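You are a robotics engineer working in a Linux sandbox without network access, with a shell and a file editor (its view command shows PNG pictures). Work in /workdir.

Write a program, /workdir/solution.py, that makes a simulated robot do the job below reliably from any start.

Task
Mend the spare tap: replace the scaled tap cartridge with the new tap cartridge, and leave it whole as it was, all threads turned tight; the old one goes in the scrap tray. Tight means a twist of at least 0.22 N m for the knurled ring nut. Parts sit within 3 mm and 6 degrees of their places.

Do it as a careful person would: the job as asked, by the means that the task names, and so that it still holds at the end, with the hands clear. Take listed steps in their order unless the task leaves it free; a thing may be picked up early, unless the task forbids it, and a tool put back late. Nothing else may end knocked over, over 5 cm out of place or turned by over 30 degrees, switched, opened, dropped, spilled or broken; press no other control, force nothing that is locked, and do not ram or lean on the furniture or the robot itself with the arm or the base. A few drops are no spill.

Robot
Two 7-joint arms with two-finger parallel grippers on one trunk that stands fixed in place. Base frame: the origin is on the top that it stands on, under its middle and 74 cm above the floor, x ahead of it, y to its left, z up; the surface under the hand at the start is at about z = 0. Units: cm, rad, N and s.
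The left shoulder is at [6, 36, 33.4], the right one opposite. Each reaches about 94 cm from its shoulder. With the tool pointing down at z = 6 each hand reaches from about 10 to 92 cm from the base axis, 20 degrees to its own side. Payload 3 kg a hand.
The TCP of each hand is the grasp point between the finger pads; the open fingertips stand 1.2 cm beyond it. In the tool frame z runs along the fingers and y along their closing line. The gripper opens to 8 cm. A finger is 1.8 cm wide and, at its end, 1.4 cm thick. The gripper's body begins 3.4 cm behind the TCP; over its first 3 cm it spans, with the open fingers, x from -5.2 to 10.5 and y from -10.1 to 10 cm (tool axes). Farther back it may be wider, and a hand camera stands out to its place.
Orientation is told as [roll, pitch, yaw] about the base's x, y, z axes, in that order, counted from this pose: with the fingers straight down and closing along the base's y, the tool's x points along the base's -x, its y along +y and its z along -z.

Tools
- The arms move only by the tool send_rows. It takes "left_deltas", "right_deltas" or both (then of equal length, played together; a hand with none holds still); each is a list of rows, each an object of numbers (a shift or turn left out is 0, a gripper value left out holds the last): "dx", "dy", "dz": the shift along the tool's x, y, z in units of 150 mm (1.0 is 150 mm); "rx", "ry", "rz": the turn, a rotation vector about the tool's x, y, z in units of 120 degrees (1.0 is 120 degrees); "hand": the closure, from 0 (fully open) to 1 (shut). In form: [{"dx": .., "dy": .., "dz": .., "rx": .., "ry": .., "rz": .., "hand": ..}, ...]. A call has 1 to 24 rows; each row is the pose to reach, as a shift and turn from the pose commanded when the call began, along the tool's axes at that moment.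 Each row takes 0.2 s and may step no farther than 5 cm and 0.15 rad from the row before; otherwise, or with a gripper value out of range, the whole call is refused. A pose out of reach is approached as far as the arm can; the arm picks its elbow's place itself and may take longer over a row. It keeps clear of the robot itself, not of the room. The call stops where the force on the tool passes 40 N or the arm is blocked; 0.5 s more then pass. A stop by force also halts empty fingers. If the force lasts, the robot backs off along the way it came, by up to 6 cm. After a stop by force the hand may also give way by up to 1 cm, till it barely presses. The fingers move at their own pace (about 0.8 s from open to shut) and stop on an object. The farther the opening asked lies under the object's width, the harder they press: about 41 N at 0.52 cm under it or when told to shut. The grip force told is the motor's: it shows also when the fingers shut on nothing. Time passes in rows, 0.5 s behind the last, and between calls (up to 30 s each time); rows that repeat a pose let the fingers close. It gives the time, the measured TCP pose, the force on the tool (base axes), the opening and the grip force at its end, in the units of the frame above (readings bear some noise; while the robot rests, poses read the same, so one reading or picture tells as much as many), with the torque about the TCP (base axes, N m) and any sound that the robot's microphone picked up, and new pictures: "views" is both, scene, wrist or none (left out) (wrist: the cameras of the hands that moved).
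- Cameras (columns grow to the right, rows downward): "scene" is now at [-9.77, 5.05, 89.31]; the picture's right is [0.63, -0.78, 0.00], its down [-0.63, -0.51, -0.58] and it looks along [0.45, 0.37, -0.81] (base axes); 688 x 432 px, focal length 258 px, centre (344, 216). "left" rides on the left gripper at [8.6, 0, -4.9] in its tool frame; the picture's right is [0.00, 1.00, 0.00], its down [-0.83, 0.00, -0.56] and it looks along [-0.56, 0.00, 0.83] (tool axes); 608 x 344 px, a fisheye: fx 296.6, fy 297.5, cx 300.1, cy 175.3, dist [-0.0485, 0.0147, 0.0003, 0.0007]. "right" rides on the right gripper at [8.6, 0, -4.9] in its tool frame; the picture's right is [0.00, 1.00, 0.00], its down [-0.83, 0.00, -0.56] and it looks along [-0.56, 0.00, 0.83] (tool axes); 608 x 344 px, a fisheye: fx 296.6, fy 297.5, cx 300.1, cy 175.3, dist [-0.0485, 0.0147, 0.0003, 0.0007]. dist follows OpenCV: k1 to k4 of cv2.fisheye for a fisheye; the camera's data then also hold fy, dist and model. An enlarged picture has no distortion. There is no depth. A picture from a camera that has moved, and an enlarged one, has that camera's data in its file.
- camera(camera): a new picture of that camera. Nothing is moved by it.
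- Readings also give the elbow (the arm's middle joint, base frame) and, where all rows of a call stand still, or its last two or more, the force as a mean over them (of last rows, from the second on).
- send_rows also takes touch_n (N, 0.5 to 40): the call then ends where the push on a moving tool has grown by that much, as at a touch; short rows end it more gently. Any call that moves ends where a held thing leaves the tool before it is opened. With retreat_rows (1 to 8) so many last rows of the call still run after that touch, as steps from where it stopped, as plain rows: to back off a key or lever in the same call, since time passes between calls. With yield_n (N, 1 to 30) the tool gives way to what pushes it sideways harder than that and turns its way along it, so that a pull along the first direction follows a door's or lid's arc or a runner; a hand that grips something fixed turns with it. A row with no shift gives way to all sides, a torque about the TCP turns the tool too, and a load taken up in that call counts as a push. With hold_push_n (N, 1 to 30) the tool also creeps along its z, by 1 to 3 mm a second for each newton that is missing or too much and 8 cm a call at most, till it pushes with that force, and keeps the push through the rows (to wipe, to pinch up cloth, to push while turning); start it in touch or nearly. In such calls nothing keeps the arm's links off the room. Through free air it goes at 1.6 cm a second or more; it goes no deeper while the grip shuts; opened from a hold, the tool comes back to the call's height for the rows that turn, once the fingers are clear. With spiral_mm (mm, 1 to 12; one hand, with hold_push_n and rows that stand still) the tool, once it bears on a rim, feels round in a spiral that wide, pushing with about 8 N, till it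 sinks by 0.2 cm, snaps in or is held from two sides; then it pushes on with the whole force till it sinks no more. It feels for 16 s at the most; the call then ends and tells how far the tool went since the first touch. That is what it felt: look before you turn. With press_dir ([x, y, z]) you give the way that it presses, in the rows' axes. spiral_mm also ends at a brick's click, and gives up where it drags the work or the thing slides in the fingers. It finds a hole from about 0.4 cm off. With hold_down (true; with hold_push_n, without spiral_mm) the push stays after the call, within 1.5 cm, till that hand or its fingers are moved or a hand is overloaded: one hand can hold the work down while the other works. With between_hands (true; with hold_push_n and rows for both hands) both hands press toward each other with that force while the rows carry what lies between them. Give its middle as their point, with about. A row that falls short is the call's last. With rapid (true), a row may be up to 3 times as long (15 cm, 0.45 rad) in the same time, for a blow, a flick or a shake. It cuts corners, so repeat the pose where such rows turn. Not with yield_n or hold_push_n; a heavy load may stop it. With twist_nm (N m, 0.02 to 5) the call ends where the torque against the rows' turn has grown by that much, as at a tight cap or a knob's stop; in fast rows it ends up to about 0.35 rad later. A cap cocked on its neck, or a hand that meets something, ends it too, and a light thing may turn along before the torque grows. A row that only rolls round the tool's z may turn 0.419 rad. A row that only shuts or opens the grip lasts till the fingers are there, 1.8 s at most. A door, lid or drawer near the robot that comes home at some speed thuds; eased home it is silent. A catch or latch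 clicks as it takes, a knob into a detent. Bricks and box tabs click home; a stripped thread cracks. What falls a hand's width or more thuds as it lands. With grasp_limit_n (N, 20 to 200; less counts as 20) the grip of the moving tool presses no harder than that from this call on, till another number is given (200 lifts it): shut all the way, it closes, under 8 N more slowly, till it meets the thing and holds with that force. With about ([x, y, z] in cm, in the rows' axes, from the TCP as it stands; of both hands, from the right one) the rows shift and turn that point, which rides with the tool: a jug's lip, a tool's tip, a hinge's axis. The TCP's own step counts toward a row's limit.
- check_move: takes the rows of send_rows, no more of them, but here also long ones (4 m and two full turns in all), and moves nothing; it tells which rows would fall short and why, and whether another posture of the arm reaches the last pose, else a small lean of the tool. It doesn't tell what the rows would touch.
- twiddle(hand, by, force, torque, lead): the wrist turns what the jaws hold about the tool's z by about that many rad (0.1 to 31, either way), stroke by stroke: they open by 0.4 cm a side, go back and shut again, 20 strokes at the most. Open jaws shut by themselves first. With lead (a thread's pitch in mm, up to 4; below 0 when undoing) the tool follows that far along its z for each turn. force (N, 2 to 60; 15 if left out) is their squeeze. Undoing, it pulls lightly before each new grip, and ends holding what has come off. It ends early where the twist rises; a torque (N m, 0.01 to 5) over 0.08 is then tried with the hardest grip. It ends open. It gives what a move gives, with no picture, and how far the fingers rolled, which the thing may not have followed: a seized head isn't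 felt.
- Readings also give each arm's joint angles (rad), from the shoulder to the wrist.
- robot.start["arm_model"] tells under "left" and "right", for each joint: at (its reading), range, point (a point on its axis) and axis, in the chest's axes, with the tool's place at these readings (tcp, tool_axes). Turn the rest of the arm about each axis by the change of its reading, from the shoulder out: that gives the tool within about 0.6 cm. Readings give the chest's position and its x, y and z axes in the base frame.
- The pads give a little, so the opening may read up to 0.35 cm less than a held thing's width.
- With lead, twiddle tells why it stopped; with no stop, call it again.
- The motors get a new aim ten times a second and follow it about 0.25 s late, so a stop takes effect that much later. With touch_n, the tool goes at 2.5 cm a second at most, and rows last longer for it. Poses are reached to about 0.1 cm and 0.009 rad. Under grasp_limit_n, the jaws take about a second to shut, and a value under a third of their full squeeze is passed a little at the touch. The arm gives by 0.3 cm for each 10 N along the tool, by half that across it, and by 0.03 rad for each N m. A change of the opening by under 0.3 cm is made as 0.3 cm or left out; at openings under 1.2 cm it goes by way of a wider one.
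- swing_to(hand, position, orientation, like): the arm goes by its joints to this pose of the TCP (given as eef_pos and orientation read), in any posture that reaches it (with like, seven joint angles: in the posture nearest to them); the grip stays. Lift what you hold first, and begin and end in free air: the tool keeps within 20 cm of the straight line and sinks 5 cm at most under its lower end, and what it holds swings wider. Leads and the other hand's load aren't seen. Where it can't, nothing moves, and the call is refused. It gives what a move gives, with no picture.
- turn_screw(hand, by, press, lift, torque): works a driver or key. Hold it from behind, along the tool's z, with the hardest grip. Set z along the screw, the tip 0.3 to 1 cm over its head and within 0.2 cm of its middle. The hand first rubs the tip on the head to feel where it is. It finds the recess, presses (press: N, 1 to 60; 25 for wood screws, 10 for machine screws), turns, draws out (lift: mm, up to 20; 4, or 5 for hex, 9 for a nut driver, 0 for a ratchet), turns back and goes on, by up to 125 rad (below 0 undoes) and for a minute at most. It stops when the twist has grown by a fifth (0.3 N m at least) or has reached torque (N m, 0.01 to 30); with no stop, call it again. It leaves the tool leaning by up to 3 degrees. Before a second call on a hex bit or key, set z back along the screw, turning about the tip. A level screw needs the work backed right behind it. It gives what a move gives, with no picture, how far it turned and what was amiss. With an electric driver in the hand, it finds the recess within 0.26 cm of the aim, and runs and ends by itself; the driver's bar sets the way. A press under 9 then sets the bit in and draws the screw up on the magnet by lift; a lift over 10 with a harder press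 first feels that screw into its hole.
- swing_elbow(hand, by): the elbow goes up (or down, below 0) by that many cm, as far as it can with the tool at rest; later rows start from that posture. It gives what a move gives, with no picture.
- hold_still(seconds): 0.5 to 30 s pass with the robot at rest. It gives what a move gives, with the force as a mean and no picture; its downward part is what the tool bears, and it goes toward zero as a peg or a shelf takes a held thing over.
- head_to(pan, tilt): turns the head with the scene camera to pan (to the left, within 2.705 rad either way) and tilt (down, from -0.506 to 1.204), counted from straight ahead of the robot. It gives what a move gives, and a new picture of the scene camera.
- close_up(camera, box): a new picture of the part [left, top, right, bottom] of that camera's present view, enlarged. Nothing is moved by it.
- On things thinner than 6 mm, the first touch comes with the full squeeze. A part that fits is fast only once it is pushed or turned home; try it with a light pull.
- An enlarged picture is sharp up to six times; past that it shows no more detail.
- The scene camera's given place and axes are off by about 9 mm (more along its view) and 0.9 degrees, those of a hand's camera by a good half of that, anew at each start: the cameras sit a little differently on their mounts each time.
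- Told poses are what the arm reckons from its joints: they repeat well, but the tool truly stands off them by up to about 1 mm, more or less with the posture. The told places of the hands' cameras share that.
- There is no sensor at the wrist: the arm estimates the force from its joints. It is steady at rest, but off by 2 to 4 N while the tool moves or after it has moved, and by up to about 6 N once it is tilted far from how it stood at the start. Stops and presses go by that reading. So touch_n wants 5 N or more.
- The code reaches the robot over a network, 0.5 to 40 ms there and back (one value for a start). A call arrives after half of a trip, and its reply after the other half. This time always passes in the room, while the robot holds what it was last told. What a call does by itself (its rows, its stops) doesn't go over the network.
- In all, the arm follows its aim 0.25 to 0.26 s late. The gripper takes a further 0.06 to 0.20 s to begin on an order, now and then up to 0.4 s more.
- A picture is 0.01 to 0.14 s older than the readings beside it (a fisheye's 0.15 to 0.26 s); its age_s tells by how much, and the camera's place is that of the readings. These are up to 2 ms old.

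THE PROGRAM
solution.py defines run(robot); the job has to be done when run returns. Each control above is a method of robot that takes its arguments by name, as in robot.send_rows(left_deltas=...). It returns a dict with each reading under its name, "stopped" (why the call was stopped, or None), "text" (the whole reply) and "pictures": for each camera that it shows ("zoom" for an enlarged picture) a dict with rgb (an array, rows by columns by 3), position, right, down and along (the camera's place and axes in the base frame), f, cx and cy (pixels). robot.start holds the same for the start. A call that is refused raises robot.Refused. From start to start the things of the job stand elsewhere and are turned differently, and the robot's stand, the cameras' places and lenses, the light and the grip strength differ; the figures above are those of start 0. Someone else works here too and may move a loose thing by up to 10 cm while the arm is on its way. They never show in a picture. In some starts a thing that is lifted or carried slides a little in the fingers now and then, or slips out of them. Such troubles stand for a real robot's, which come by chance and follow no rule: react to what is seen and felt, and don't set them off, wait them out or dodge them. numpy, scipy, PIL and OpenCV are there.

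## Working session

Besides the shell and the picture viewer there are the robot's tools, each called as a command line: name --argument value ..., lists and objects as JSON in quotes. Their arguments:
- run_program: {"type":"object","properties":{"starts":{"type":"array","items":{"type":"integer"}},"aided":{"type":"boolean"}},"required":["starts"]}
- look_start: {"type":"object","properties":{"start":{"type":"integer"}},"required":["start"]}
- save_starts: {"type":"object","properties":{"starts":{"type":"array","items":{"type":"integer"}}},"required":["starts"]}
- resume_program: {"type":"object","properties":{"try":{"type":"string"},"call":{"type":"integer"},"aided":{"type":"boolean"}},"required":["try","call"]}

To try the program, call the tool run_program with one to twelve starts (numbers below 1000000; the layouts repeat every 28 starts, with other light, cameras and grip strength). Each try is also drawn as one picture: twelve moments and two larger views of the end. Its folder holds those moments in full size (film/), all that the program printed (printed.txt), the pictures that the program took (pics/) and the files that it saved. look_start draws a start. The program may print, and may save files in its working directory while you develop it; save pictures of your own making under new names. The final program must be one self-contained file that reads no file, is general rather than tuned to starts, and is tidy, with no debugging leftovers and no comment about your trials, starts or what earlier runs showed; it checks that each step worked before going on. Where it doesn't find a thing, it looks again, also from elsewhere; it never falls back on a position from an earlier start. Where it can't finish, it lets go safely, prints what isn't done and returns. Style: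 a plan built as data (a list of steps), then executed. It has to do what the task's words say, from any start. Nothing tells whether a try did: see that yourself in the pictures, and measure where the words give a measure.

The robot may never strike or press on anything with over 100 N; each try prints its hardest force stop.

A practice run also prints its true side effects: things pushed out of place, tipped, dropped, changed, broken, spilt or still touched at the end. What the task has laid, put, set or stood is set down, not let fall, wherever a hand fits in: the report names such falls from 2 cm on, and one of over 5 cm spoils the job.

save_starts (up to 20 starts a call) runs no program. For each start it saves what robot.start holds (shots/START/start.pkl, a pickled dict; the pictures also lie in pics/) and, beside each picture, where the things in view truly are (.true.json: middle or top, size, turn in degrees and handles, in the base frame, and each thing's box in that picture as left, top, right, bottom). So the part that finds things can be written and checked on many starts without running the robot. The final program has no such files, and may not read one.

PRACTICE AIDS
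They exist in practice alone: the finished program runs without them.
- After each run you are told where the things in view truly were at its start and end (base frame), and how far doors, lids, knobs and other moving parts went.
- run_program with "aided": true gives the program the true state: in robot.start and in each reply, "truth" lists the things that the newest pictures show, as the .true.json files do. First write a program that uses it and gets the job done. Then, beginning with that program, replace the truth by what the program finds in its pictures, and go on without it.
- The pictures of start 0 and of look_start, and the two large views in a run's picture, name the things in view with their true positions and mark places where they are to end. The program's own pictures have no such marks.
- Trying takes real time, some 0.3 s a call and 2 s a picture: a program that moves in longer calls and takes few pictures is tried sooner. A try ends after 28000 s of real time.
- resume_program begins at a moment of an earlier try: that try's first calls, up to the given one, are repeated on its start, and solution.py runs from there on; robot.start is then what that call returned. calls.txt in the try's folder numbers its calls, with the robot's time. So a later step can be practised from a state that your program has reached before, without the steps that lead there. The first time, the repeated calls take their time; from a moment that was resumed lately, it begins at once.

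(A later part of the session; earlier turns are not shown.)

```bash
cd /workdir && ls && wc -l src/* dev/* && cat src/a_base.py
```

```text
dev
pics
runs
shots
solution.py
src
start0
   87 src/a_base.py
  154 src/b_hand.py
  216 src/c_view.py
   46 src/d_room.py
   21 src/e_parts.py
   93 src/f_find.py
  298 dev/aided1.py
   58 dev/cal.py
   17 dev/cal2.py
   14 dev/collect.py
   18 dev/e1.py
   26 dev/geo.py
   26 dev/geo2.py
   28 dev/geo3.py
   22 dev/kin.py
   13 dev/lg.py
   70 dev/lib0.py
   13 dev/logs.py
    1 dev/mk.sh
   14 dev/mont.py
   24 dev/t_dots.py
   17 dev/vis.py
 1276 total
"""Mend the spare tap: take off handle, dome and ring nut, swap the cartridge, put all back.

Poses are 4 x 4 matrices in the base frame, in cm. A part's frame has its origin under its axis,
z up and x along its lever or key. A hand's frame has its origin at the TCP, z up toward the wrist,
y along the closing line, and the camera on the side of -x.
"""
from collections import namedtuple
from functools import cached_property

import cv2
import numpy as np
from numpy.linalg import inv, norm
from scipy.optimize import least_squares
from scipy.spatial.transform import Rotation

PI = np.pi


class Setback(Exception):
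    """A step went wrong in a way that a new try may mend."""


class Failure(Exception):
    """The job cannot be finished."""


# ---------------------------------------------------------------- poses

def rotation(vector):
    return Rotation.from_rotvec(vector).as_matrix()


def pose(at=(0, 0, 0), yaw=0.0, lean=(0, 0)):
    """A frame turned by yaw about the vertical, then leant by a level rotation vector."""
    frame = np.eye(4)
    frame[:3, :3] = rotation([lean[0], lean[1], 0]) @ rotation([0, 0, yaw])
    frame[:3, 3] = at
    return frame


def lean_of(frame):
    up = frame[:3, 2]
    side = np.hypot(up[0], up[1])
    if side < 1e-9:
        return np.array([0.0 if up[2] > 0 else PI, 0.0])
    return np.array([-up[1], up[0]]) * np.arctan2(side, up[2]) / side


def yaw_of(frame):
    level = pose(lean=-lean_of(frame)) @ frame
    return np.arctan2(level[1, 0], level[0, 0])


def tilt_of(frame):
    return norm(lean_of(frame))


def place_of(frame):
    return frame[:3, 3]


def raised(frame, by):
    return pose((0, 0, by)) @ frame


def pitched(angle):
    return pose(lean=(0, angle))


def wrap(angle):
    return (angle + PI) % (2 * PI) - PI


def carry(frame, points):
    return np.asarray(points, float) @ frame[:3, :3].T + frame[:3, 3]


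def grid(*axes):
    return np.stack(np.meshgrid(*axes, indexing='ij'), -1).reshape(-1, len(axes))


def span(reach, step):
    """Evenly spaced values from -reach to reach, with 0 among them."""
    count = int(np.ceil(reach / step - 1e-9))
    return np.linspace(-reach, reach, 2 * count + 1)
```

View /workdir/pics/m1.png

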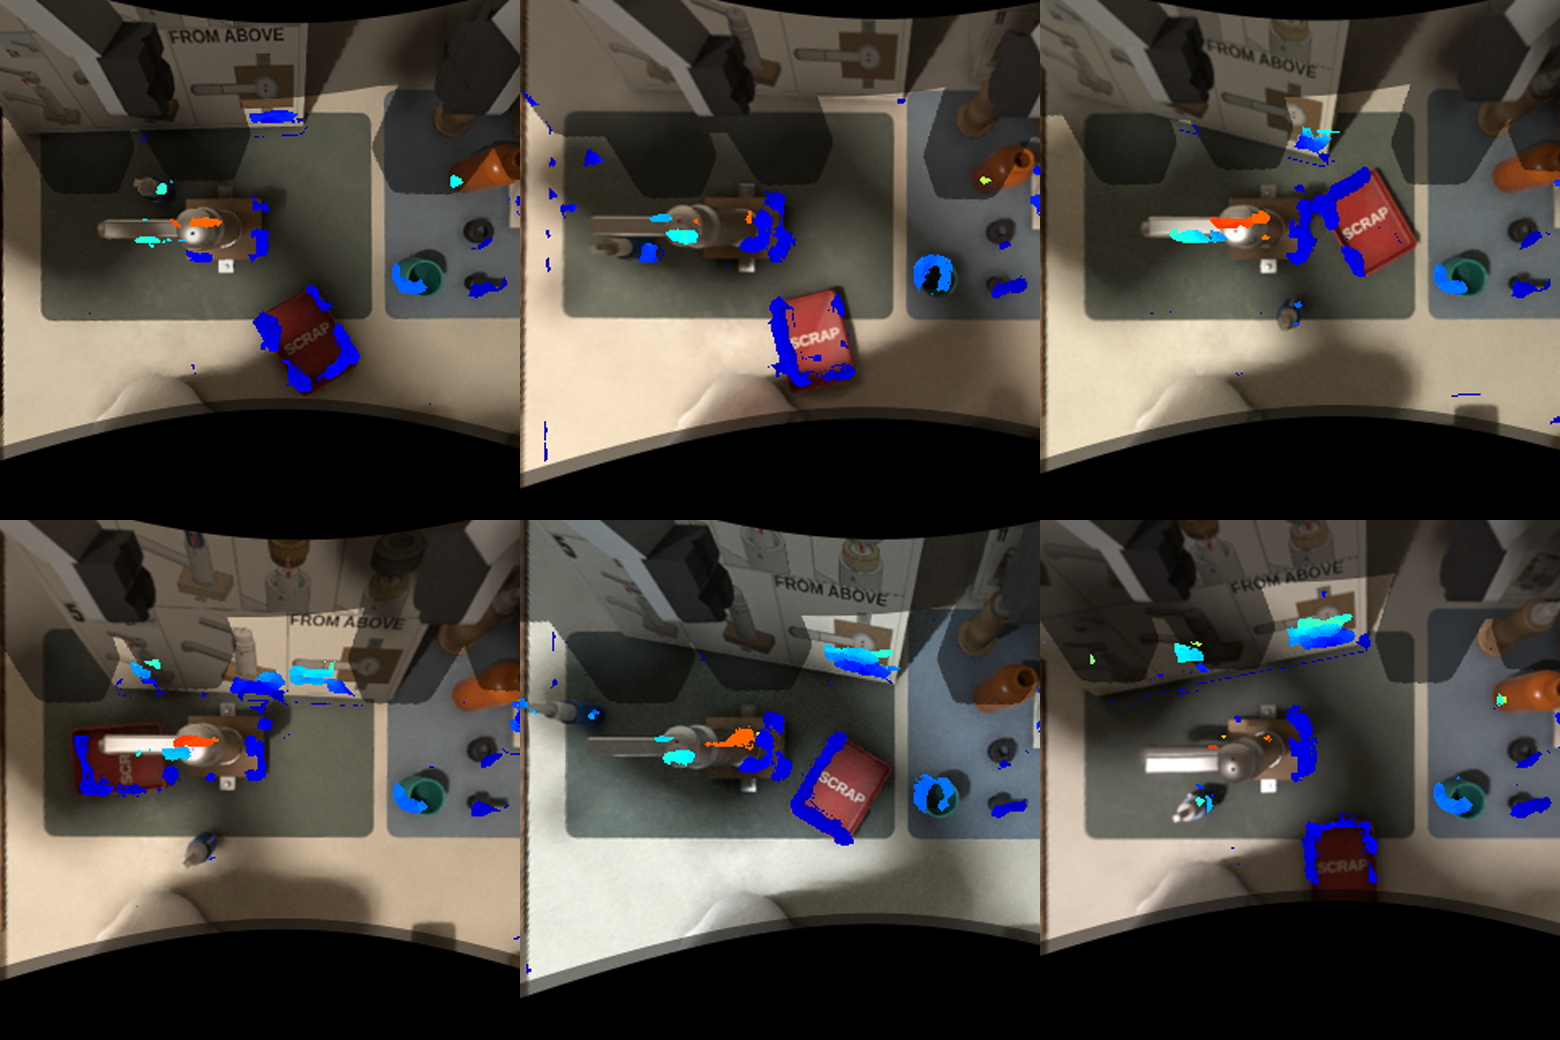

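```bash
cd /workdir && cat src/c_view.py src/b_hand.py
```

```text
# ---------------------------------------------------------------- pictures

def told_frame(picture):
    frame = pose(picture['position'])
    axes = np.stack([picture['right'], picture['down'], picture['along']], 1)
    frame[:3, :3] = Rotation.from_matrix(axes).as_matrix()
    return frame


def nudge(change):
    """A frame from a shift and a rotation vector."""
    frame = pose(change[:3])
    frame[:3, :3] = rotation(change[3:])
    return frame


def blur(image, sigma):
    return cv2.GaussianBlur(image, (0, 0), sigma)


def disc(radius):
    size = 2 * int(round(radius)) + 1
    return cv2.getStructuringElement(cv2.MORPH_ELLIPSE, (size, size))


def sample(image, pixels):
    """The image's values at pixels of any array shape; zero outside it."""
    flat = np.asarray(pixels, np.float32).reshape(-1, 2)
    padded = np.resize(flat, (len(flat) // 2048 + 1, 2048, 2))
    values = cv2.remap(image, padded, None, cv2.INTER_LINEAR).reshape(-1, *image.shape[2:])
    return values[:len(flat)].reshape(*pixels.shape[:-1], *image.shape[2:])


class View:
    """A picture with its camera, and the solids (shape, pose) known to stand in its way."""

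    def __init__(self, picture, mount=np.eye(4), screens=()):
        self.rgb = np.asarray(picture['rgb'], np.uint8)
        self.told = told_frame(picture)
        self.frame = self.told @ mount
        self.screens = list(screens)
        self.f = picture['f']
        self.focal = np.array([picture['f'], picture.get('fy', picture['f'])])
        self.centre = np.array([picture['cx'], picture['cy']])
        self.bend = picture['dist'] if picture.get('model') == 'fisheye' else None
        self.fields = {}

    @property
    def eye(self):
        return place_of(self.frame)

    def project(self, points):
        local = (points - self.eye) @ self.frame[:3, :3]
        if self.bend is None:
            return local[..., :2] / np.maximum(local[..., 2:], 1e-3) * self.focal + self.centre
        off = np.hypot(local[..., :1], local[..., 1:2]) + 1e-9
        angle = np.arctan2(off, local[..., 2:])
        angle = angle * np.polyval([*self.bend[::-1], 1], angle * angle)
        return local[..., :2] * angle / off * self.focal + self.centre

    def shows(self, pixels):
        return np.all((pixels > 3) & (pixels < np.array(self.rgb.shape[1::-1]) - 4), axis=-1)

    def scale_at(self, point):
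        """Pixels for each cm at a point."""
        depth = norm(point - self.eye)
        return self.f / (depth if self.bend is not None else max((point - self.eye) @ self.frame[:3, 2], 1.0))

    @cached_property
    def shade(self):
        """Logarithmic colours, in which a shadow changes all channels alike."""
        return np.log(blur(self.rgb.astype(np.float32), 1.0) + 12)

    @cached_property
    def clear(self):
        """1 where the picture shows the room, 0 at its dark rim and on the screens' boxes."""
        mask = (self.rgb.max(2) > 3).astype(np.uint8)
        mask = cv2.morphologyEx(mask, cv2.MORPH_CLOSE, disc(6))
        for shape, at in self.screens:
            for frame, _, half in shape.boxes:
                corners = self.project(carry(at @ frame, grid(*[(-size, size) for size in half])))
                cv2.fillConvexPoly(mask, cv2.convexHull(np.clip(corners, -3000, 3000).astype(np.int32)), 0)
        return cv2.erode(mask, disc(8), borderValue=0).astype(np.float32)

    def edges(self, sigma=0):
        """Edge strength (0 to 1) times the doubled direction of the edge's normal, spread by sigma pixels."""
        if not self.fields:
            du, dv = (cv2.Sobel(self.shade, cv2.CV_32F, *order, scale=1 / 8) for order in ((1, 0), (0, 1)))
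            field = np.dstack([(du * du - dv * dv).sum(2), 2 * (du * dv).sum(2)])
            size = norm(field, axis=2) + 1e-12
            steep = np.sqrt(size)
            crest = (steep / cv2.dilate(steep, disc(2))) ** 4
            floor = max(3.5 * np.median(steep), 0.012)
            self.fields[0] = field * (crest / (size + floor ** 2))[..., None].astype(np.float32)
        if sigma not in self.fields:
            self.fields[sigma] = blur(self.fields[0], sigma) * np.float32(np.hypot(sigma, 0.7) / 0.7)
        return self.fields[sigma]


# ---------------------------------------------------------------- shapes, and fitting them to pictures

class Shape:
    """A solid made of a turned profile, (radius, height) from the foot round the outside, and of boxes."""

    CELL = 0.02

    def __init__(self, profile=(), boxes=(), step=0.15):
        self.profile = np.array(profile, float).reshape(-1, 2)
        self.boxes = [(frame, inv(frame), np.array(half)) for frame, half in boxes]
        self.section = np.zeros((1, 1), np.uint8)
        points, tangents, self.flanks = [], [], np.zeros((0, 4))
        if len(profile):
            self.section = np.zeros((self.profile.max(0)[::-1] / self.CELL + 4).astype(int), np.uint8)
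            cv2.fillPoly(self.section, [np.rint(self.profile / self.CELL + [0, 1]).astype(np.int32)], 1)
            self.section = cv2.erode(self.section, disc(2))
            runs = np.roll(self.profile, -1, 0) - self.profile
            slopes = np.arctan2(runs[:, 1], runs[:, 0])
            for (radius, height), run, slope, before in zip(self.profile, runs, slopes, np.roll(slopes, 1)):
                for part in np.arange(0.5, max(norm(run) / step, 1)) / max(np.ceil(norm(run) / step), 1):
                    self.flanks = np.vstack([self.flanks, [*((radius, height) + part * run), np.sin(slope), -np.cos(slope)]])
                if radius > 0 and abs(wrap(slope - before)) > 0.4:
                    ring = np.exp(2j * PI * np.linspace(0, 1, int(2 * PI * radius / step), endpoint=False))
                    points.append(np.stack([radius * ring.real, radius * ring.imag, np.full(len(ring), height)], 1))
                    tangents.append(np.stack([-ring.imag, ring.real, np.zeros(len(ring))], 1))
        for frame, _, half in self.boxes:
            for axis in range(3):
                lines = [span(half[k] - step / 2, step) if k == axis else [-half[k], half[k]] for k in range(3)]
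                points.append(carry(frame, grid(*lines)))
                tangents.append(np.tile(frame[:3, axis], (len(points[-1]), 1)))
        self.creases = np.concatenate(points), np.concatenate(tangents)
        self.reach = norm(self.creases[0], axis=1).max()

    def holds(self, points):
        cell = np.rint(np.stack([points[..., 2] / self.CELL + 1, np.hypot(points[..., 0], points[..., 1]) / self.CELL]))
        rows, columns = (np.clip(index, 0, size - 1).astype(int) for index, size in zip(cell, self.section.shape))
        inside = self.section[rows, columns] > 0
        for _, back, half in self.boxes:
            inside |= np.all(np.abs(carry(back, points)) < half - 0.02, axis=-1)
        return inside

    def hides(self, points, eye):
        toward = (eye - points) / norm(eye - points, axis=1, keepdims=True)
        nearest = -np.sum(points * toward, 1)
        close = norm(points + nearest[:, None] * toward, axis=1) < self.reach + 0.5
        steps = np.maximum(nearest[close, None] - self.reach, 0) + np.arange(0, 2 * self.reach, 0.17)
        hidden = np.zeros(len(points), bool)
        hidden[close] = self.holds(points[close, None] + steps[..., None] * toward[close, None]).any(1)
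        return hidden

    def outline(self, view, frame):
        """Points and tangents, in the shape's frame, of the edges that a view would show."""
        eye = carry(inv(frame), view.eye)
        radius, height, out, up = self.flanks[np.abs(self.flanks[:, 2]) > 0.05].T
        cosine = (radius - up * (eye[2] - height) / out) / max(np.hypot(*eye[:2]), 1e-6)
        points, tangents = [self.creases[0]], [self.creases[1]]
        for sign in (1, -1):
            side = np.exp(1j * (np.arctan2(eye[1], eye[0]) + sign * np.arccos(np.clip(cosine, -1, 1))))
            limb = np.stack([radius * side.real, radius * side.imag, height], 1)
            along = np.cross(np.stack([out * side.real, out * side.imag, up], 1), eye - limb)
            points.append(limb[np.abs(cosine) < 1])
            tangents.append((along / norm(along, axis=1, keepdims=True))[np.abs(cosine) < 1])
        points, tangents = np.concatenate(points), np.concatenate(tangents)
        ray = (eye - points) / norm(eye - points, axis=1, keepdims=True)
        seen = view.shows(view.project(carry(frame, points))) & (np.abs(np.sum(ray * tangents, 1)) < 0.93)
        for shape, at in [(self, frame)] + view.screens:
            seen[seen] = ~shape.hides(carry(inv(at) @ frame, points[seen]), carry(inv(at), view.eye))
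        return points[seen], tangents[seen]


def trace(view, frames, points, tangents):
    """Pixels and unit normals of an outline, for one pose or a stack of poses."""
    turned = np.swapaxes(frames[..., :3, :3], -1, -2)
    placed = points @ turned + frames[..., None, :3, 3]
    pixels = view.project(placed)
    along = view.project(placed + 0.02 * tangents @ turned) - pixels
    return pixels, along[..., ::-1] * [1, -1] / (norm(along, axis=-1, keepdims=True) + 1e-9)


def response(field, pixels, normals):
    """How well the picture's edges at the pixels agree with the normals."""
    value = sample(field, pixels)
    u, v = normals[..., 0], normals[..., 1]
    return np.minimum(value[..., 0] * (u * u - v * v) + value[..., 1] * 2 * u * v, 1.0)


def refine(views, shape, frame, freedom, pivot=None, reach=0.3):
    """Draw a pose onto the pictures' edges; gives it with a score from 0 to 1.

    freedom: how far it may shift along and turn about the axes of pivot (its own frame if left out).
    """
    pivot = frame if pivot is None else pivot
    freedom, change, local = np.array(freedom, float), np.zeros(6), inv(pivot) @ frame
    free = np.flatnonzero(freedom)
    for number, width in enumerate(np.geomspace(reach, 0.02, 9)):
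        if number % 3 == 0:
            outlines = [shape.outline(view, frame) for view in views]
        slopes, misses, found = [np.diag(1 / freedom[free])], [-change[free] / freedom[free]], []
        for view, outline in zip(views, outlines):
            scale = view.scale_at(place_of(frame))
            sigma = max(width * scale, 1.0)
            pixels, normals = trace(view, frame, *outline)
            offsets = span(2.5 * sigma, 0.7)
            agree = response(view.edges(), pixels[:, None] + offsets[:, None] * normals[:, None], normals[:, None])
            agree = np.maximum(agree, 0) * np.exp(-0.5 * (offsets / (1.3 * sigma)) ** 2)
            weight = agree ** 4 + 1e-12
            found.append(agree.max(1))
            trust = found[-1] / (4 * sigma)
            moved = np.stack([pivot @ nudge(change + 1e-3 * np.eye(6)[k]) @ local for k in free])
            slopes.append(trust[:, None] * np.sum((trace(view, moved, *outline)[0] - pixels) * normals, -1).T * 1e3)
            misses.append(trust * (weight @ offsets) / weight.sum(1))
        change[free] += np.linalg.lstsq(np.concatenate(slopes), np.concatenate(misses), rcond=None)[0]
        frame = pivot @ nudge(change) @ local
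    found = np.concatenate(found)
    return frame, found.sum() / (len(found) + 15)


# ---------------------------------------------------------------- the hands

class Link:
    """The robot with its newest readings."""

    def __init__(self, robot):
        self.robot = robot
        self.reading = robot.start

    def call(self, name, **arguments):
        try:
            reply = getattr(self.robot, name)(**arguments)
        except self.robot.Refused as refusal:
            raise Setback(f'{name} was refused: {refusal}') from None
        if 'left_eef_pos' in reply:
            self.reading = reply
        return reply


class Hand:
    """One arm, moved in base-frame poses. `aim` follows the pose that it was last told."""

    FLIP = np.array([-1.0, 1.0, -1.0])      # between the hand's frame and the tool's axes
    CAMERA = np.array([[0, 0.8268, 0.5625, -8.6], [1, 0, 0, 0], [0, 0.5625, -0.8268, 4.9], [0, 0, 0, 1]])
    WRIST_MARGIN = 0.45

    def __init__(self, link, side):
        self.link, self.side = link, side
        start = link.robot.start
        model = start['arm_model'][side]
        self.shoulder = np.add(model['point'][0], start['chest position'])[:2]
        self.wrist_range = np.array(model['range'][6])
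        self.sense = 1 if side == 'left' else -1        # wrist angle gained for each rad of yaw
        self.lens = start['pictures'][side]
        self.mount = np.eye(4)                          # the camera's offset from its told place
        self.calibrated = False
        self.offset = np.zeros(3)                       # from the told TCP to the pictures' frame
        self.offset = place_of(told_frame(self.lens) @ inv(self.CAMERA)) - place_of(self.pose)
        self.aim = self.pose

    def read(self, name):
        return np.array(self.link.reading[f'{self.side}_{name}'], float)

    @property
    def pose(self):
        frame = pose(self.read('eef_pos') + self.offset)
        frame[:3, :3] = Rotation.from_euler('xyz', self.read('orientation')).as_matrix()
        return frame

    @property
    def gap(self):
        return float(self.read('finger_gap'))

    @property
    def wrist(self):
        return self.read('joint angles')[6]

    def bearing(self, frame):
        """Direction from the shoulder to the wrist when the hand has this pose."""
        x, y = carry(frame, [0, 0, 20.7])[:2] - self.shoulder
        return np.arctan2(y, x)

    def wrist_at(self, goal):
        """The wrist angle to expect at a pose, taken the way round that suits the joint's range."""
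        turn = yaw_of(goal) - self.bearing(goal) - yaw_of(self.aim) + self.bearing(self.aim)
        middle = self.wrist_range.mean()
        return middle + wrap(self.wrist + self.sense * turn - middle)

    def wrist_room(self, goal):
        angle = self.wrist_at(goal)
        return min(angle - self.wrist_range[0], self.wrist_range[1] - angle)

    def route(self, goals, step=4.0, turn_step=0.125):
        """Poses along straight lines through the goals."""
        poses, start = [], self.aim
        for goal in goals:
            turn = (self.sense * (self.wrist_at(goal) - self.wrist_at(start))
                    + self.bearing(goal) - self.bearing(start))
            shift, lean = place_of(goal) - place_of(start), lean_of(goal) - lean_of(start)
            count = max(1, int(np.ceil(max(norm(shift) / step, np.hypot(turn, norm(lean)) / turn_step))))
            poses += [pose(place_of(start) + part * shift, yaw_of(start) + part * turn, lean_of(start) + part * lean)
                      for part in np.arange(1, count + 1) / count]
            start = goal
        return poses

    def rows(self, poses):
        rows, turn = [], np.zeros(3)
        for frame in poses:
            change = inv(self.aim) @ frame
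            least = Rotation.from_matrix(change[:3, :3]).as_rotvec()
            whole = 2 * PI * least / max(norm(least), 1e-9)
            turn = min((least, least - whole, least + whole), key=lambda other: norm(other - turn))
            values = np.r_[place_of(change) * self.FLIP / 15, turn * self.FLIP / np.radians(120)]
            rows.append(dict(zip(('dx', 'dy', 'dz', 'rx', 'ry', 'rz'), map(float, values))))
        return rows

    def reaches(self, *goals):
        if min(self.wrist_room(goal) for goal in goals) < 0.2:
            return False
        rows = self.rows(self.route(goals, 60.0, 0.8))
        reply = self.link.call('check_move', **{self.side + '_deltas': rows})
        return 'every row is in reach' in reply['text']

    def play(self, poses, closure=None, **options):
        """Run through the poses. The reply gains 'short': whether the hand ended off its way."""
        for first in range(0, len(poses), 24):
            batch = poses[first:first + 24]
            rows = self.rows(batch)
            if closure is not None:
                rows = [dict(row, hand=float(closure)) for row in rows]
            reply = self.link.call('send_rows', **{self.side + '_deltas': rows}, **options)
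            short = bool(reply['stopped']) or norm(place_of(self.pose) - place_of(batch[-1])) > 1.0
            self.aim = self.pose if short or 'hold_push_n' in options else batch[-1]
            if short:
                break
        return dict(reply, short=short)

    def move(self, *goals, step=4.0, **options):
        """A move that is meant to touch nothing."""
        reply = self.play(self.route(goals, step), **options)
        if reply['short']:
            raise Setback(f"the {self.side} hand was held up: {reply['stopped'] or 'out of reach'}")

    def roll(self, angle, rise=0.0, step=0.4, **options):
        """Turn about the hand's own axis, anticlockwise from above."""
        count = max(1, int(np.ceil(abs(angle) / step)))
        parts = np.arange(1, count + 1) / count
        return self.play([self.aim @ pose((0, 0, rise * part), angle * part) for part in parts], **options)

    def open(self, gap=8.0):
        if abs(self.gap - gap) > 0.25:
            self.play([self.aim], closure=np.clip(1 - gap / 8, 0, 1))

    def shut(self, force=200):
        self.play([self.aim], closure=1, grasp_limit_n=force)

    def rest(self):
        self.link.call('hold_still', seconds=0.5)

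    def view(self):
        """A whole picture of the hand's camera."""
        return View(self.link.call('camera', camera=self.side)['pictures'][self.side], self.mount)

    def zoom(self, point, radius):
        """An enlarged picture of a ball round a point."""
        eye = View(self.lens)
        eye.frame = self.pose @ self.CAMERA @ self.mount
        height, width = self.lens['rgb'].shape[:2]
        half = int(np.clip(eye.f * radius / norm(point - place_of(eye.frame)), 50, height // 2 - 1))
        u, v = np.clip(eye.project(point), half, [width - half, height - half]).astype(int).tolist()
        reply = self.link.call('close_up', camera=self.side, box=[u - half, v - half, u + half, v + half])
        return View(reply['pictures']['zoom'], self.mount)
```

```bash
cd /workdir && cat src/d_room.py src/e_parts.py src/f_find.py dev/collect.py dev/mk.sh dev/logs.py dev/vis.py dev/t_dots.py dev/lg.py dev/mont.py
```

```text
# ---------------------------------------------------------------- room for the hand

class Block:
    """An obstacle: a rounded rectangle in plan, solid from the table up to its top."""

    def __init__(self, frame, half, radius, top):
        self.back = inv(pose((*place_of(frame)[:2], 0), yaw_of(frame)))
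        self.half, self.radius, self.top = np.array(half, float), radius, top

    def beside(self, points):
        over = np.abs(carry(self.back, points)[..., :2]) - self.half
        return norm(np.maximum(over, 0), axis=-1) + np.minimum(over.max(-1), 0) - self.radius

    def distance(self, points):
        side, above = self.beside(points), points[..., 2] - self.top
        return np.hypot(np.maximum(side, 0), np.maximum(above, 0)) + np.minimum(np.maximum(side, above), 0)


def clearance(blocks, points):
    return min((block.distance(points).min() for block in blocks), default=99.0)


def slab(xs, ys, z, step=1.0):
    return grid(*[np.linspace(a, b, int(np.ceil(abs(b - a) / step)) + 1) for a, b in (xs, ys)], [z])


HAND_BODY = np.concatenate([
    slab((-3.2, 3.2), (-10.1, 10.1), 3.4, 1.3),         # the gripper's body
    slab((3.2, 5.2), (-2.2, 2.2), 3.4),                 # the box on its back
    slab((-11.5, -3.2), (-2.2, 2.2), 3.6, 1.3),         # the camera
    slab((-8.0, 8.0), (-8.0, 8.0), 11.0, 2.7)])         # the wrist


def finger_points(gap):
    inner = gap / 2
    one = np.concatenate([slab((-0.9, 0.9), (inner, inner + 1.4), -1.2, 0.9),
                          slab((-1.0, 1.0), (inner + 1.2, inner + 2.2), 1.0),
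                          slab((-1.0, 1.0), (inner + 2.2, inner + 3.2), 2.4)])
    return np.concatenate([one, one * [1, -1, 1]])


def hand_points(gap):
    """Points all over the underside of a hand."""
    return np.concatenate([HAND_BODY, finger_points(gap)])


# ---------------------------------------------------------------- the parts

def box(at, half, pitch=0.0):
    return pose(at) @ pitched(pitch), half


HUB_CAP = [(2.1 * np.cos(a) ** 1.1, 1.9 + 0.7 * np.sin(a) ** 0.82) for a in np.linspace(0, PI / 2, 24)]
HANDLE_SHAPE = Shape([(0, 0), (2.1, 0)] + HUB_CAP, [box((5.0, 0, 2.48), (3.5, 0.82, 0.25), -0.166)])
DOME_SHAPE = Shape([(2.1, 0), (2.35, 0), (2.35, 1.75), (1.87, 2.23), (1.03, 2.23), (1.03, 1.7), (2.1, 1.7)])
NUT_SHAPE = Shape([(1.26, 0), (1.67, 0), (1.67, 0.83), (1.86, 0.83), (1.86, 2.19), (1.78, 2.3), (1.26, 2.3)])
CARTRIDGE_SHAPE = Shape([(0, 0), (1.72, 0), (1.72, 3.8), (1.2, 3.8), (1.2, 5.9), (1.1, 6.0), (0, 6.0)],
                        [box((0, 0, 7.15), (0.45, 0.45, 1.15)), box((1.8, 0, 2.07), (0.25, 0.21, 1.68))])
DOTS = np.array([(0, -0.5, 2.6), (0, 0.5, 2.6)])        # the red and the blue dot on the handle


def finger_shape(gap):
    return Shape(boxes=[box((0, side * (gap / 2 + out), z), half) for side in (1, -1) for out, z, half in
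                        ((0.7, -0.15, (0.9, 0.7, 1.05)), (1.8, 1.5, (1.05, 0.8, 0.6)), (2.6, 2.9, (1.05, 0.9, 0.8)))],
                 step=0.6)


# ---------------------------------------------------------------- finding things

class Plan:
    """A square level patch, sampled in cells: what a picture shows there."""

    def __init__(self, centre, reach, cell):
        self.ticks = span(reach, cell)
        self.cell = self.ticks[1] - self.ticks[0]
        self.points = (grid(self.ticks, self.ticks, [0]) + centre).reshape(len(self.ticks), -1, 3)

    def of(self, view, image):
        return sample(image, view.project(self.points))

    def peaks(self, values, apart, count):
        """The highest local maxima, as (value, point)."""
        top = np.argwhere((values >= cv2.dilate(values, disc(apart / self.cell))) & (values > 0))
        top = sorted(map(tuple, top), key=lambda cell: -values[cell])[:count]
        return [(values[cell], self.points[cell]) for cell in top]


def find_dots(view, centre, reach):
    """Where the handle's red and blue dot lie on a level patch, or None."""
    plan = Plan(centre, reach, 0.03)
    red, green, blue = np.moveaxis(plan.of(view, view.shade), 2, 0)
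    ring = disc(15) - np.pad(disc(12), 3)
    spots = []
    for tint in (red - green, blue - red):
        tint = blur(tint, 1.0)
        spots.append([])
        for strength, point in plan.peaks(blur(tint, 2.0) - cv2.dilate(tint, ring) - 0.05, 0.4, 8):
            off = norm(plan.points - point, axis=2)
            edge = (np.median(tint[off < 0.13]) + np.median(tint[(off > 0.35) & (off < 0.45)])) / 2
            spots[-1].append((strength, plan.points[(off < 0.4) & (tint > edge)].mean(0)))
    pairs = [(a * b, one, other) for a, one in spots[0] for b, other in spots[1] if abs(norm(one - other) - 1) < 0.2]
    best = max(pairs, key=lambda pair: pair[0], default=(0,))
    return np.array(best[1:]) if best[0] > 0.02 else None


def pose_from_dots(red, blue):
    across = blue - red
    return pose((red + blue) / 2 - [0, 0, DOTS[0, 2]], np.arctan2(-across[0], across[1]))


def solve_mount(sightings, points):
    """The camera's offset from its told place, from level points seen in several views.

    sightings: (view, pixels of the points); points: a first guess, with the right heights.
    Gives the offset, the points and the misfit in cm.
    """
    def unpack(values):
        return nudge(values[:6]), np.c_[values[6:].reshape(-1, 2), points[:, 2]]

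    def misses(values):
        mount, places = unpack(values)
        errors = [values[:6] / [0.6, 0.6, 0.9, 0.009, 0.009, 0.009]]
        for view, pixels in sightings:
            view.frame = view.told @ mount
            errors.append((view.project(places) - pixels).ravel() / view.scale_at(places[0]) / 0.012)
        return np.concatenate(errors)

    best = least_squares(misses, np.r_[np.zeros(6), points[:, :2].ravel()]).x
    return (*unpack(best), 0.012 * np.sqrt(np.mean(misses(best)[6:] ** 2)))


class Relief:
    """Heights of all that stands on the table, from the agreement of several views."""

    def __init__(self, views, centre):
        plan = self.plan = Plan(centre, 40, 0.25)
        self.points = plan.points
        layers, best = [], np.zeros(plan.points.shape[:2], np.float32)
        self.height = np.zeros_like(best)
        wide = Plan(centre, 75, 0.25)
        for view in views:
            grey = view.shade.mean(2)
            layers.append(np.dstack([wide.of(view, grey - blur(grey, 2.5)), wide.of(view, view.clear)]))
        for height in np.arange(0, 27, 0.4):
            cuts = []
            for view, layer in zip(views, layers):
                grow = view.eye[2] / (view.eye[2] - height)
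                corner = (view.eye + (plan.points[0, 0] - view.eye) * grow - wide.points[0, 0]) / wide.cell
                warp = np.array([[grow, 0, corner[1]], [0, grow, corner[0]]])
                cuts.append(cv2.warpAffine(layer, warp, best.shape, flags=cv2.INTER_LINEAR | cv2.WARP_INVERSE_MAP))
            power = [blur(cut[..., 0] ** 2, 2.5) + 1e-4 for cut in cuts]
            agree = np.min([blur(cuts[i][..., 0] * cuts[i - 1][..., 0], 2.5) / np.sqrt(power[i] * power[i - 1])
                            * cuts[i][..., 1] for i in range(len(cuts))], 0)
            sharp = np.mean([np.abs(cut[..., 0]) for cut in cuts], 0) > 0.02
            better = (agree > best) & sharp
            best[better], self.height[better] = agree[better], height
        self.best = best
        self.height[best < 0.7] = 0


def run(robot):
    job = Job(robot); self = job
    try:
        self.tag('survey')
        self.left.move(raised(self.left.aim, 46 - self.left.aim[2, 3]), pose((22, 72, 46), -0.6))
        self.link.call('camera', camera='scene')
        self.right.move(raised(self.right.aim, 42 - self.right.aim[2, 3]))
        for x, y in ((27, 6), (35, 16), (25, 24)): self.overview(self.right, x, y, 0, 46)
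        self.tap = pose((*self.tr(DOME)['centre'][:2], 0), PI/2)
        self.tag('calibrate'); top = carry(self.tap, (0, 0, 16))
        for d, yaw, a in [((0, 0, 29), 0, 0), ((0, 3, 21), 0, 0), ((0, 3, 21), PI, 0), ((0, 0, 29), PI, 0), ((0, 0, 22), PI/2, 0), ((0, -4, 24), PI/2, -0.5)]:
            self.right.move(pose(place_of(self.tap) + d, yaw) @ pitched(a)); self.right.rest(); self.right.zoom(top, 3.0 if d[2] < 28 else 5)
    except Exception: print(traceback.format_exc()[-300:])
    pickle.dump(LOG, open('log.pkl', 'wb'))
cd /workdir; cat src/a_base.py src/c_view.py src/b_hand.py src/d_room.py dev/aided1.py > solution.py
import pickle,glob,hashlib,cv2,numpy as np,os
def load(run):
    L=pickle.load(open(f'/workdir/runs/{run}/log.pkl','rb'))
    idx=f'/workdir/runs/{run}/md5.pkl'
    if not os.path.exists(idx):
        pickle.dump({hashlib.md5(np.ascontiguousarray(cv2.imread(f)[...,::-1]).tobytes()).hexdigest():f for f in glob.glob(f'/workdir/runs/{run}/pics/*.png')},open(idx,'wb'))
    m=pickle.load(open(idx,'rb'))
    for r in L:
        for p in r['reply']['pictures'].values(): p['file']=m.get(p['md5'])
    return L
def pic(r):
    p=dict(next(iter(r['reply']['pictures'].values()))); p['rgb']=cv2.imread(p['file'])[...,::-1].copy(); return p
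def pics(L,tag=''): return [r for r in L if r['reply']['pictures'] and r['tag'].startswith(tag)]
import sys,json,glob; sys.path.insert(0,'/workdir/dev')
from logs import *; from mont import mont
for f in ('a_base','c_view','b_hand','d_room'): exec(compile(open(f'/workdir/src/{f}.py').read(),f,'exec'))
np.set_printoptions(precision=3,suppress=True,linewidth=200)
def oldpic(run,n):
    f=glob.glob(f'/workdir/runs/{run}_start0/pics/{n:03d}_*.png')[0]; p=json.load(open(f[:-3]+'json')); p['rgb']=cv2.imread(f)[...,::-1].copy(); return p
def draw(view,items,crop=None,gain=1.0,up=1):
    im=np.clip(view.rgb[...,::-1]*gain,0,255).astype(np.uint8).copy()
    if up>1: im=cv2.resize(im,None,fx=up,fy=up,interpolation=cv2.INTER_CUBIC)
    allp=[]
    for (shape,frame),col in zip(items,[(0,255,0),(255,0,255),(0,255,255),(255,255,0)]*5):
        px=(view.project(carry(frame,shape.outline(view,frame)[0]))+0.5)*up-0.5; allp.append(px)
        for u,v in px: cv2.circle(im,(int(round(u*16)),int(round(v*16))),14,col,-1,cv2.LINE_AA,4)
    if crop and len(np.concatenate(allp)):
        px=np.concatenate(allp); c=(px.min(0)+px.max(0))/2; h=(px.max(0)-px.min(0)).max()/2*1.15+10
        im=cv2.getRectSubPix(im,(int(2*h),int(2*h)),tuple(map(float,c))); im=cv2.resize(im,(crop,crop),interpolation=cv2.INTER_AREA)
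    return cv2.rotate(im,cv2.ROTATE_180)
from vis import *
for f in ('e_parts','f_find'): exec(compile(open(f'/workdir/src/{f}.py').read(),f,'exec'))
import time
def tru(L,name): return [t for r in L for t in r['reply'].get('truth') or [] if t['name']==name][0]
def tapof(L): return np.array(tru(L,'dome cover')['centre'])*[1,1,0]
def calib(L):
    T=tapof(L)+[0,0,16]; S=[]
    for r in pics(L,'calibrate')[:5]:
        v=View(pic(r)); d=find_dots(v,T,3)
        if d is None: print('  none'); continue
        S.append((v,v.project(d)))
    return solve_mount(S,np.array([T+[.5,0,0],T-[.5,0,0]]))
def hv(r,m,gap=8):
    v=View(pic(r),m); v.screens=[(finger_shape(gap),v.told@inv(Hand.CAMERA))]; return v
if __name__=='__main__':
  ims=[]
  for s in (31,33,38,42,45,55):
    L=load(f'019_start{s}'); T=tapof(L)
    m,p,e=calib(L); print(place_of(m),p.mean(0)-T,p[0]-p[1],round(e,4))
    vs=[hv(r,m) for r in pics(L,'survey')[1:]]; t=time.time(); R=Relief(vs,T-[5,5,0]); print(time.time()-t)
    o=R.plan.of(vs[1],vs[1].rgb)[...,::-1].copy(); o=(o*(0.5+0.5*np.min([R.plan.of(v,v.clear) for v in vs],0))[...,None]).astype(np.uint8)
    c=cv2.applyColorMap(np.clip(R.height*255/20,0,255).astype(np.uint8),cv2.COLORMAP_JET); k=R.height>0.9; o[k]=c[k]
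    ims.append(o[::-1,::-1])
  mont(ims,'pics/m1.png',3,520)
import pickle,sys,numpy as np
np.set_printoptions(precision=2,suppress=True,linewidth=220)
L=pickle.load(open(f'runs/{sys.argv[1]}/log.pkl','rb'))
a,b=(int(sys.argv[2]),int(sys.argv[3])) if len(sys.argv)>3 else (0,9999)
for r in L:
    if not a<=r['n']<=b: continue
    rp=r['reply']; ar=r['args']; side='left' if 'left_deltas' in ar or ar.get('camera')=='left' else 'right'
    extra=[l for l in rp['text'].split('\n') if not l.startswith(('left_','right_','chest','head','clock')) and 'joints allow' not in l]
    opts={k:v for k,v in ar.items() if 'deltas' not in k}
    rows=ar.get(side+'_deltas')
    s=f"{r['n']} {r['real']:.0f} {r['tag'][:14]} {r['name'][:5]} {side[0]} {len(rows) if rows else ''} {opts or ''}"
    if r['name'] in('send_rows','twiddle') : s+=f" t{rp['clock']} {rp[side+'_eef_pos']} {rp[side+'_orientation']} F{rp[side+'_contact_force']} Tz{rp[side+'_wrist_torque'][2]} g{rp[side+'_finger_gap']} q7 {rp[side+'_joint angles'][6]}"
    print(s,' | '.join(extra)[:int(sys.argv[4]) if len(sys.argv)>4 else 260])
import sys, cv2, numpy as np
def mont(files, out, cols=2, w=None, rot=False):
    ims=[cv2.imread(f) if isinstance(f,str) else f for f in files]
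    if rot: ims=[cv2.rotate(i,cv2.ROTATE_180) for i in ims]
    if w: ims=[cv2.resize(i,(w,int(i.shape[0]*w/i.shape[1])),interpolation=cv2.INTER_AREA if w<i.shape[1] else cv2.INTER_CUBIC) for i in ims]
    H=max(i.shape[0] for i in ims); W=max(i.shape[1] for i in ims)
    rows=(len(ims)+cols-1)//cols
    M=np.zeros((rows*H,cols*W,3),np.uint8)
    for k,i in enumerate(ims):
        M[k//cols*H:k//cols*H+i.shape[0],k%cols*W:k%cols*W+i.shape[1]]=i
    cv2.imwrite(out,M)
if __name__=='__main__':
    a=sys.argv
    mont(a[5:],a[1],int(a[2]),int(a[3]) or None,a[4]=='r')
```

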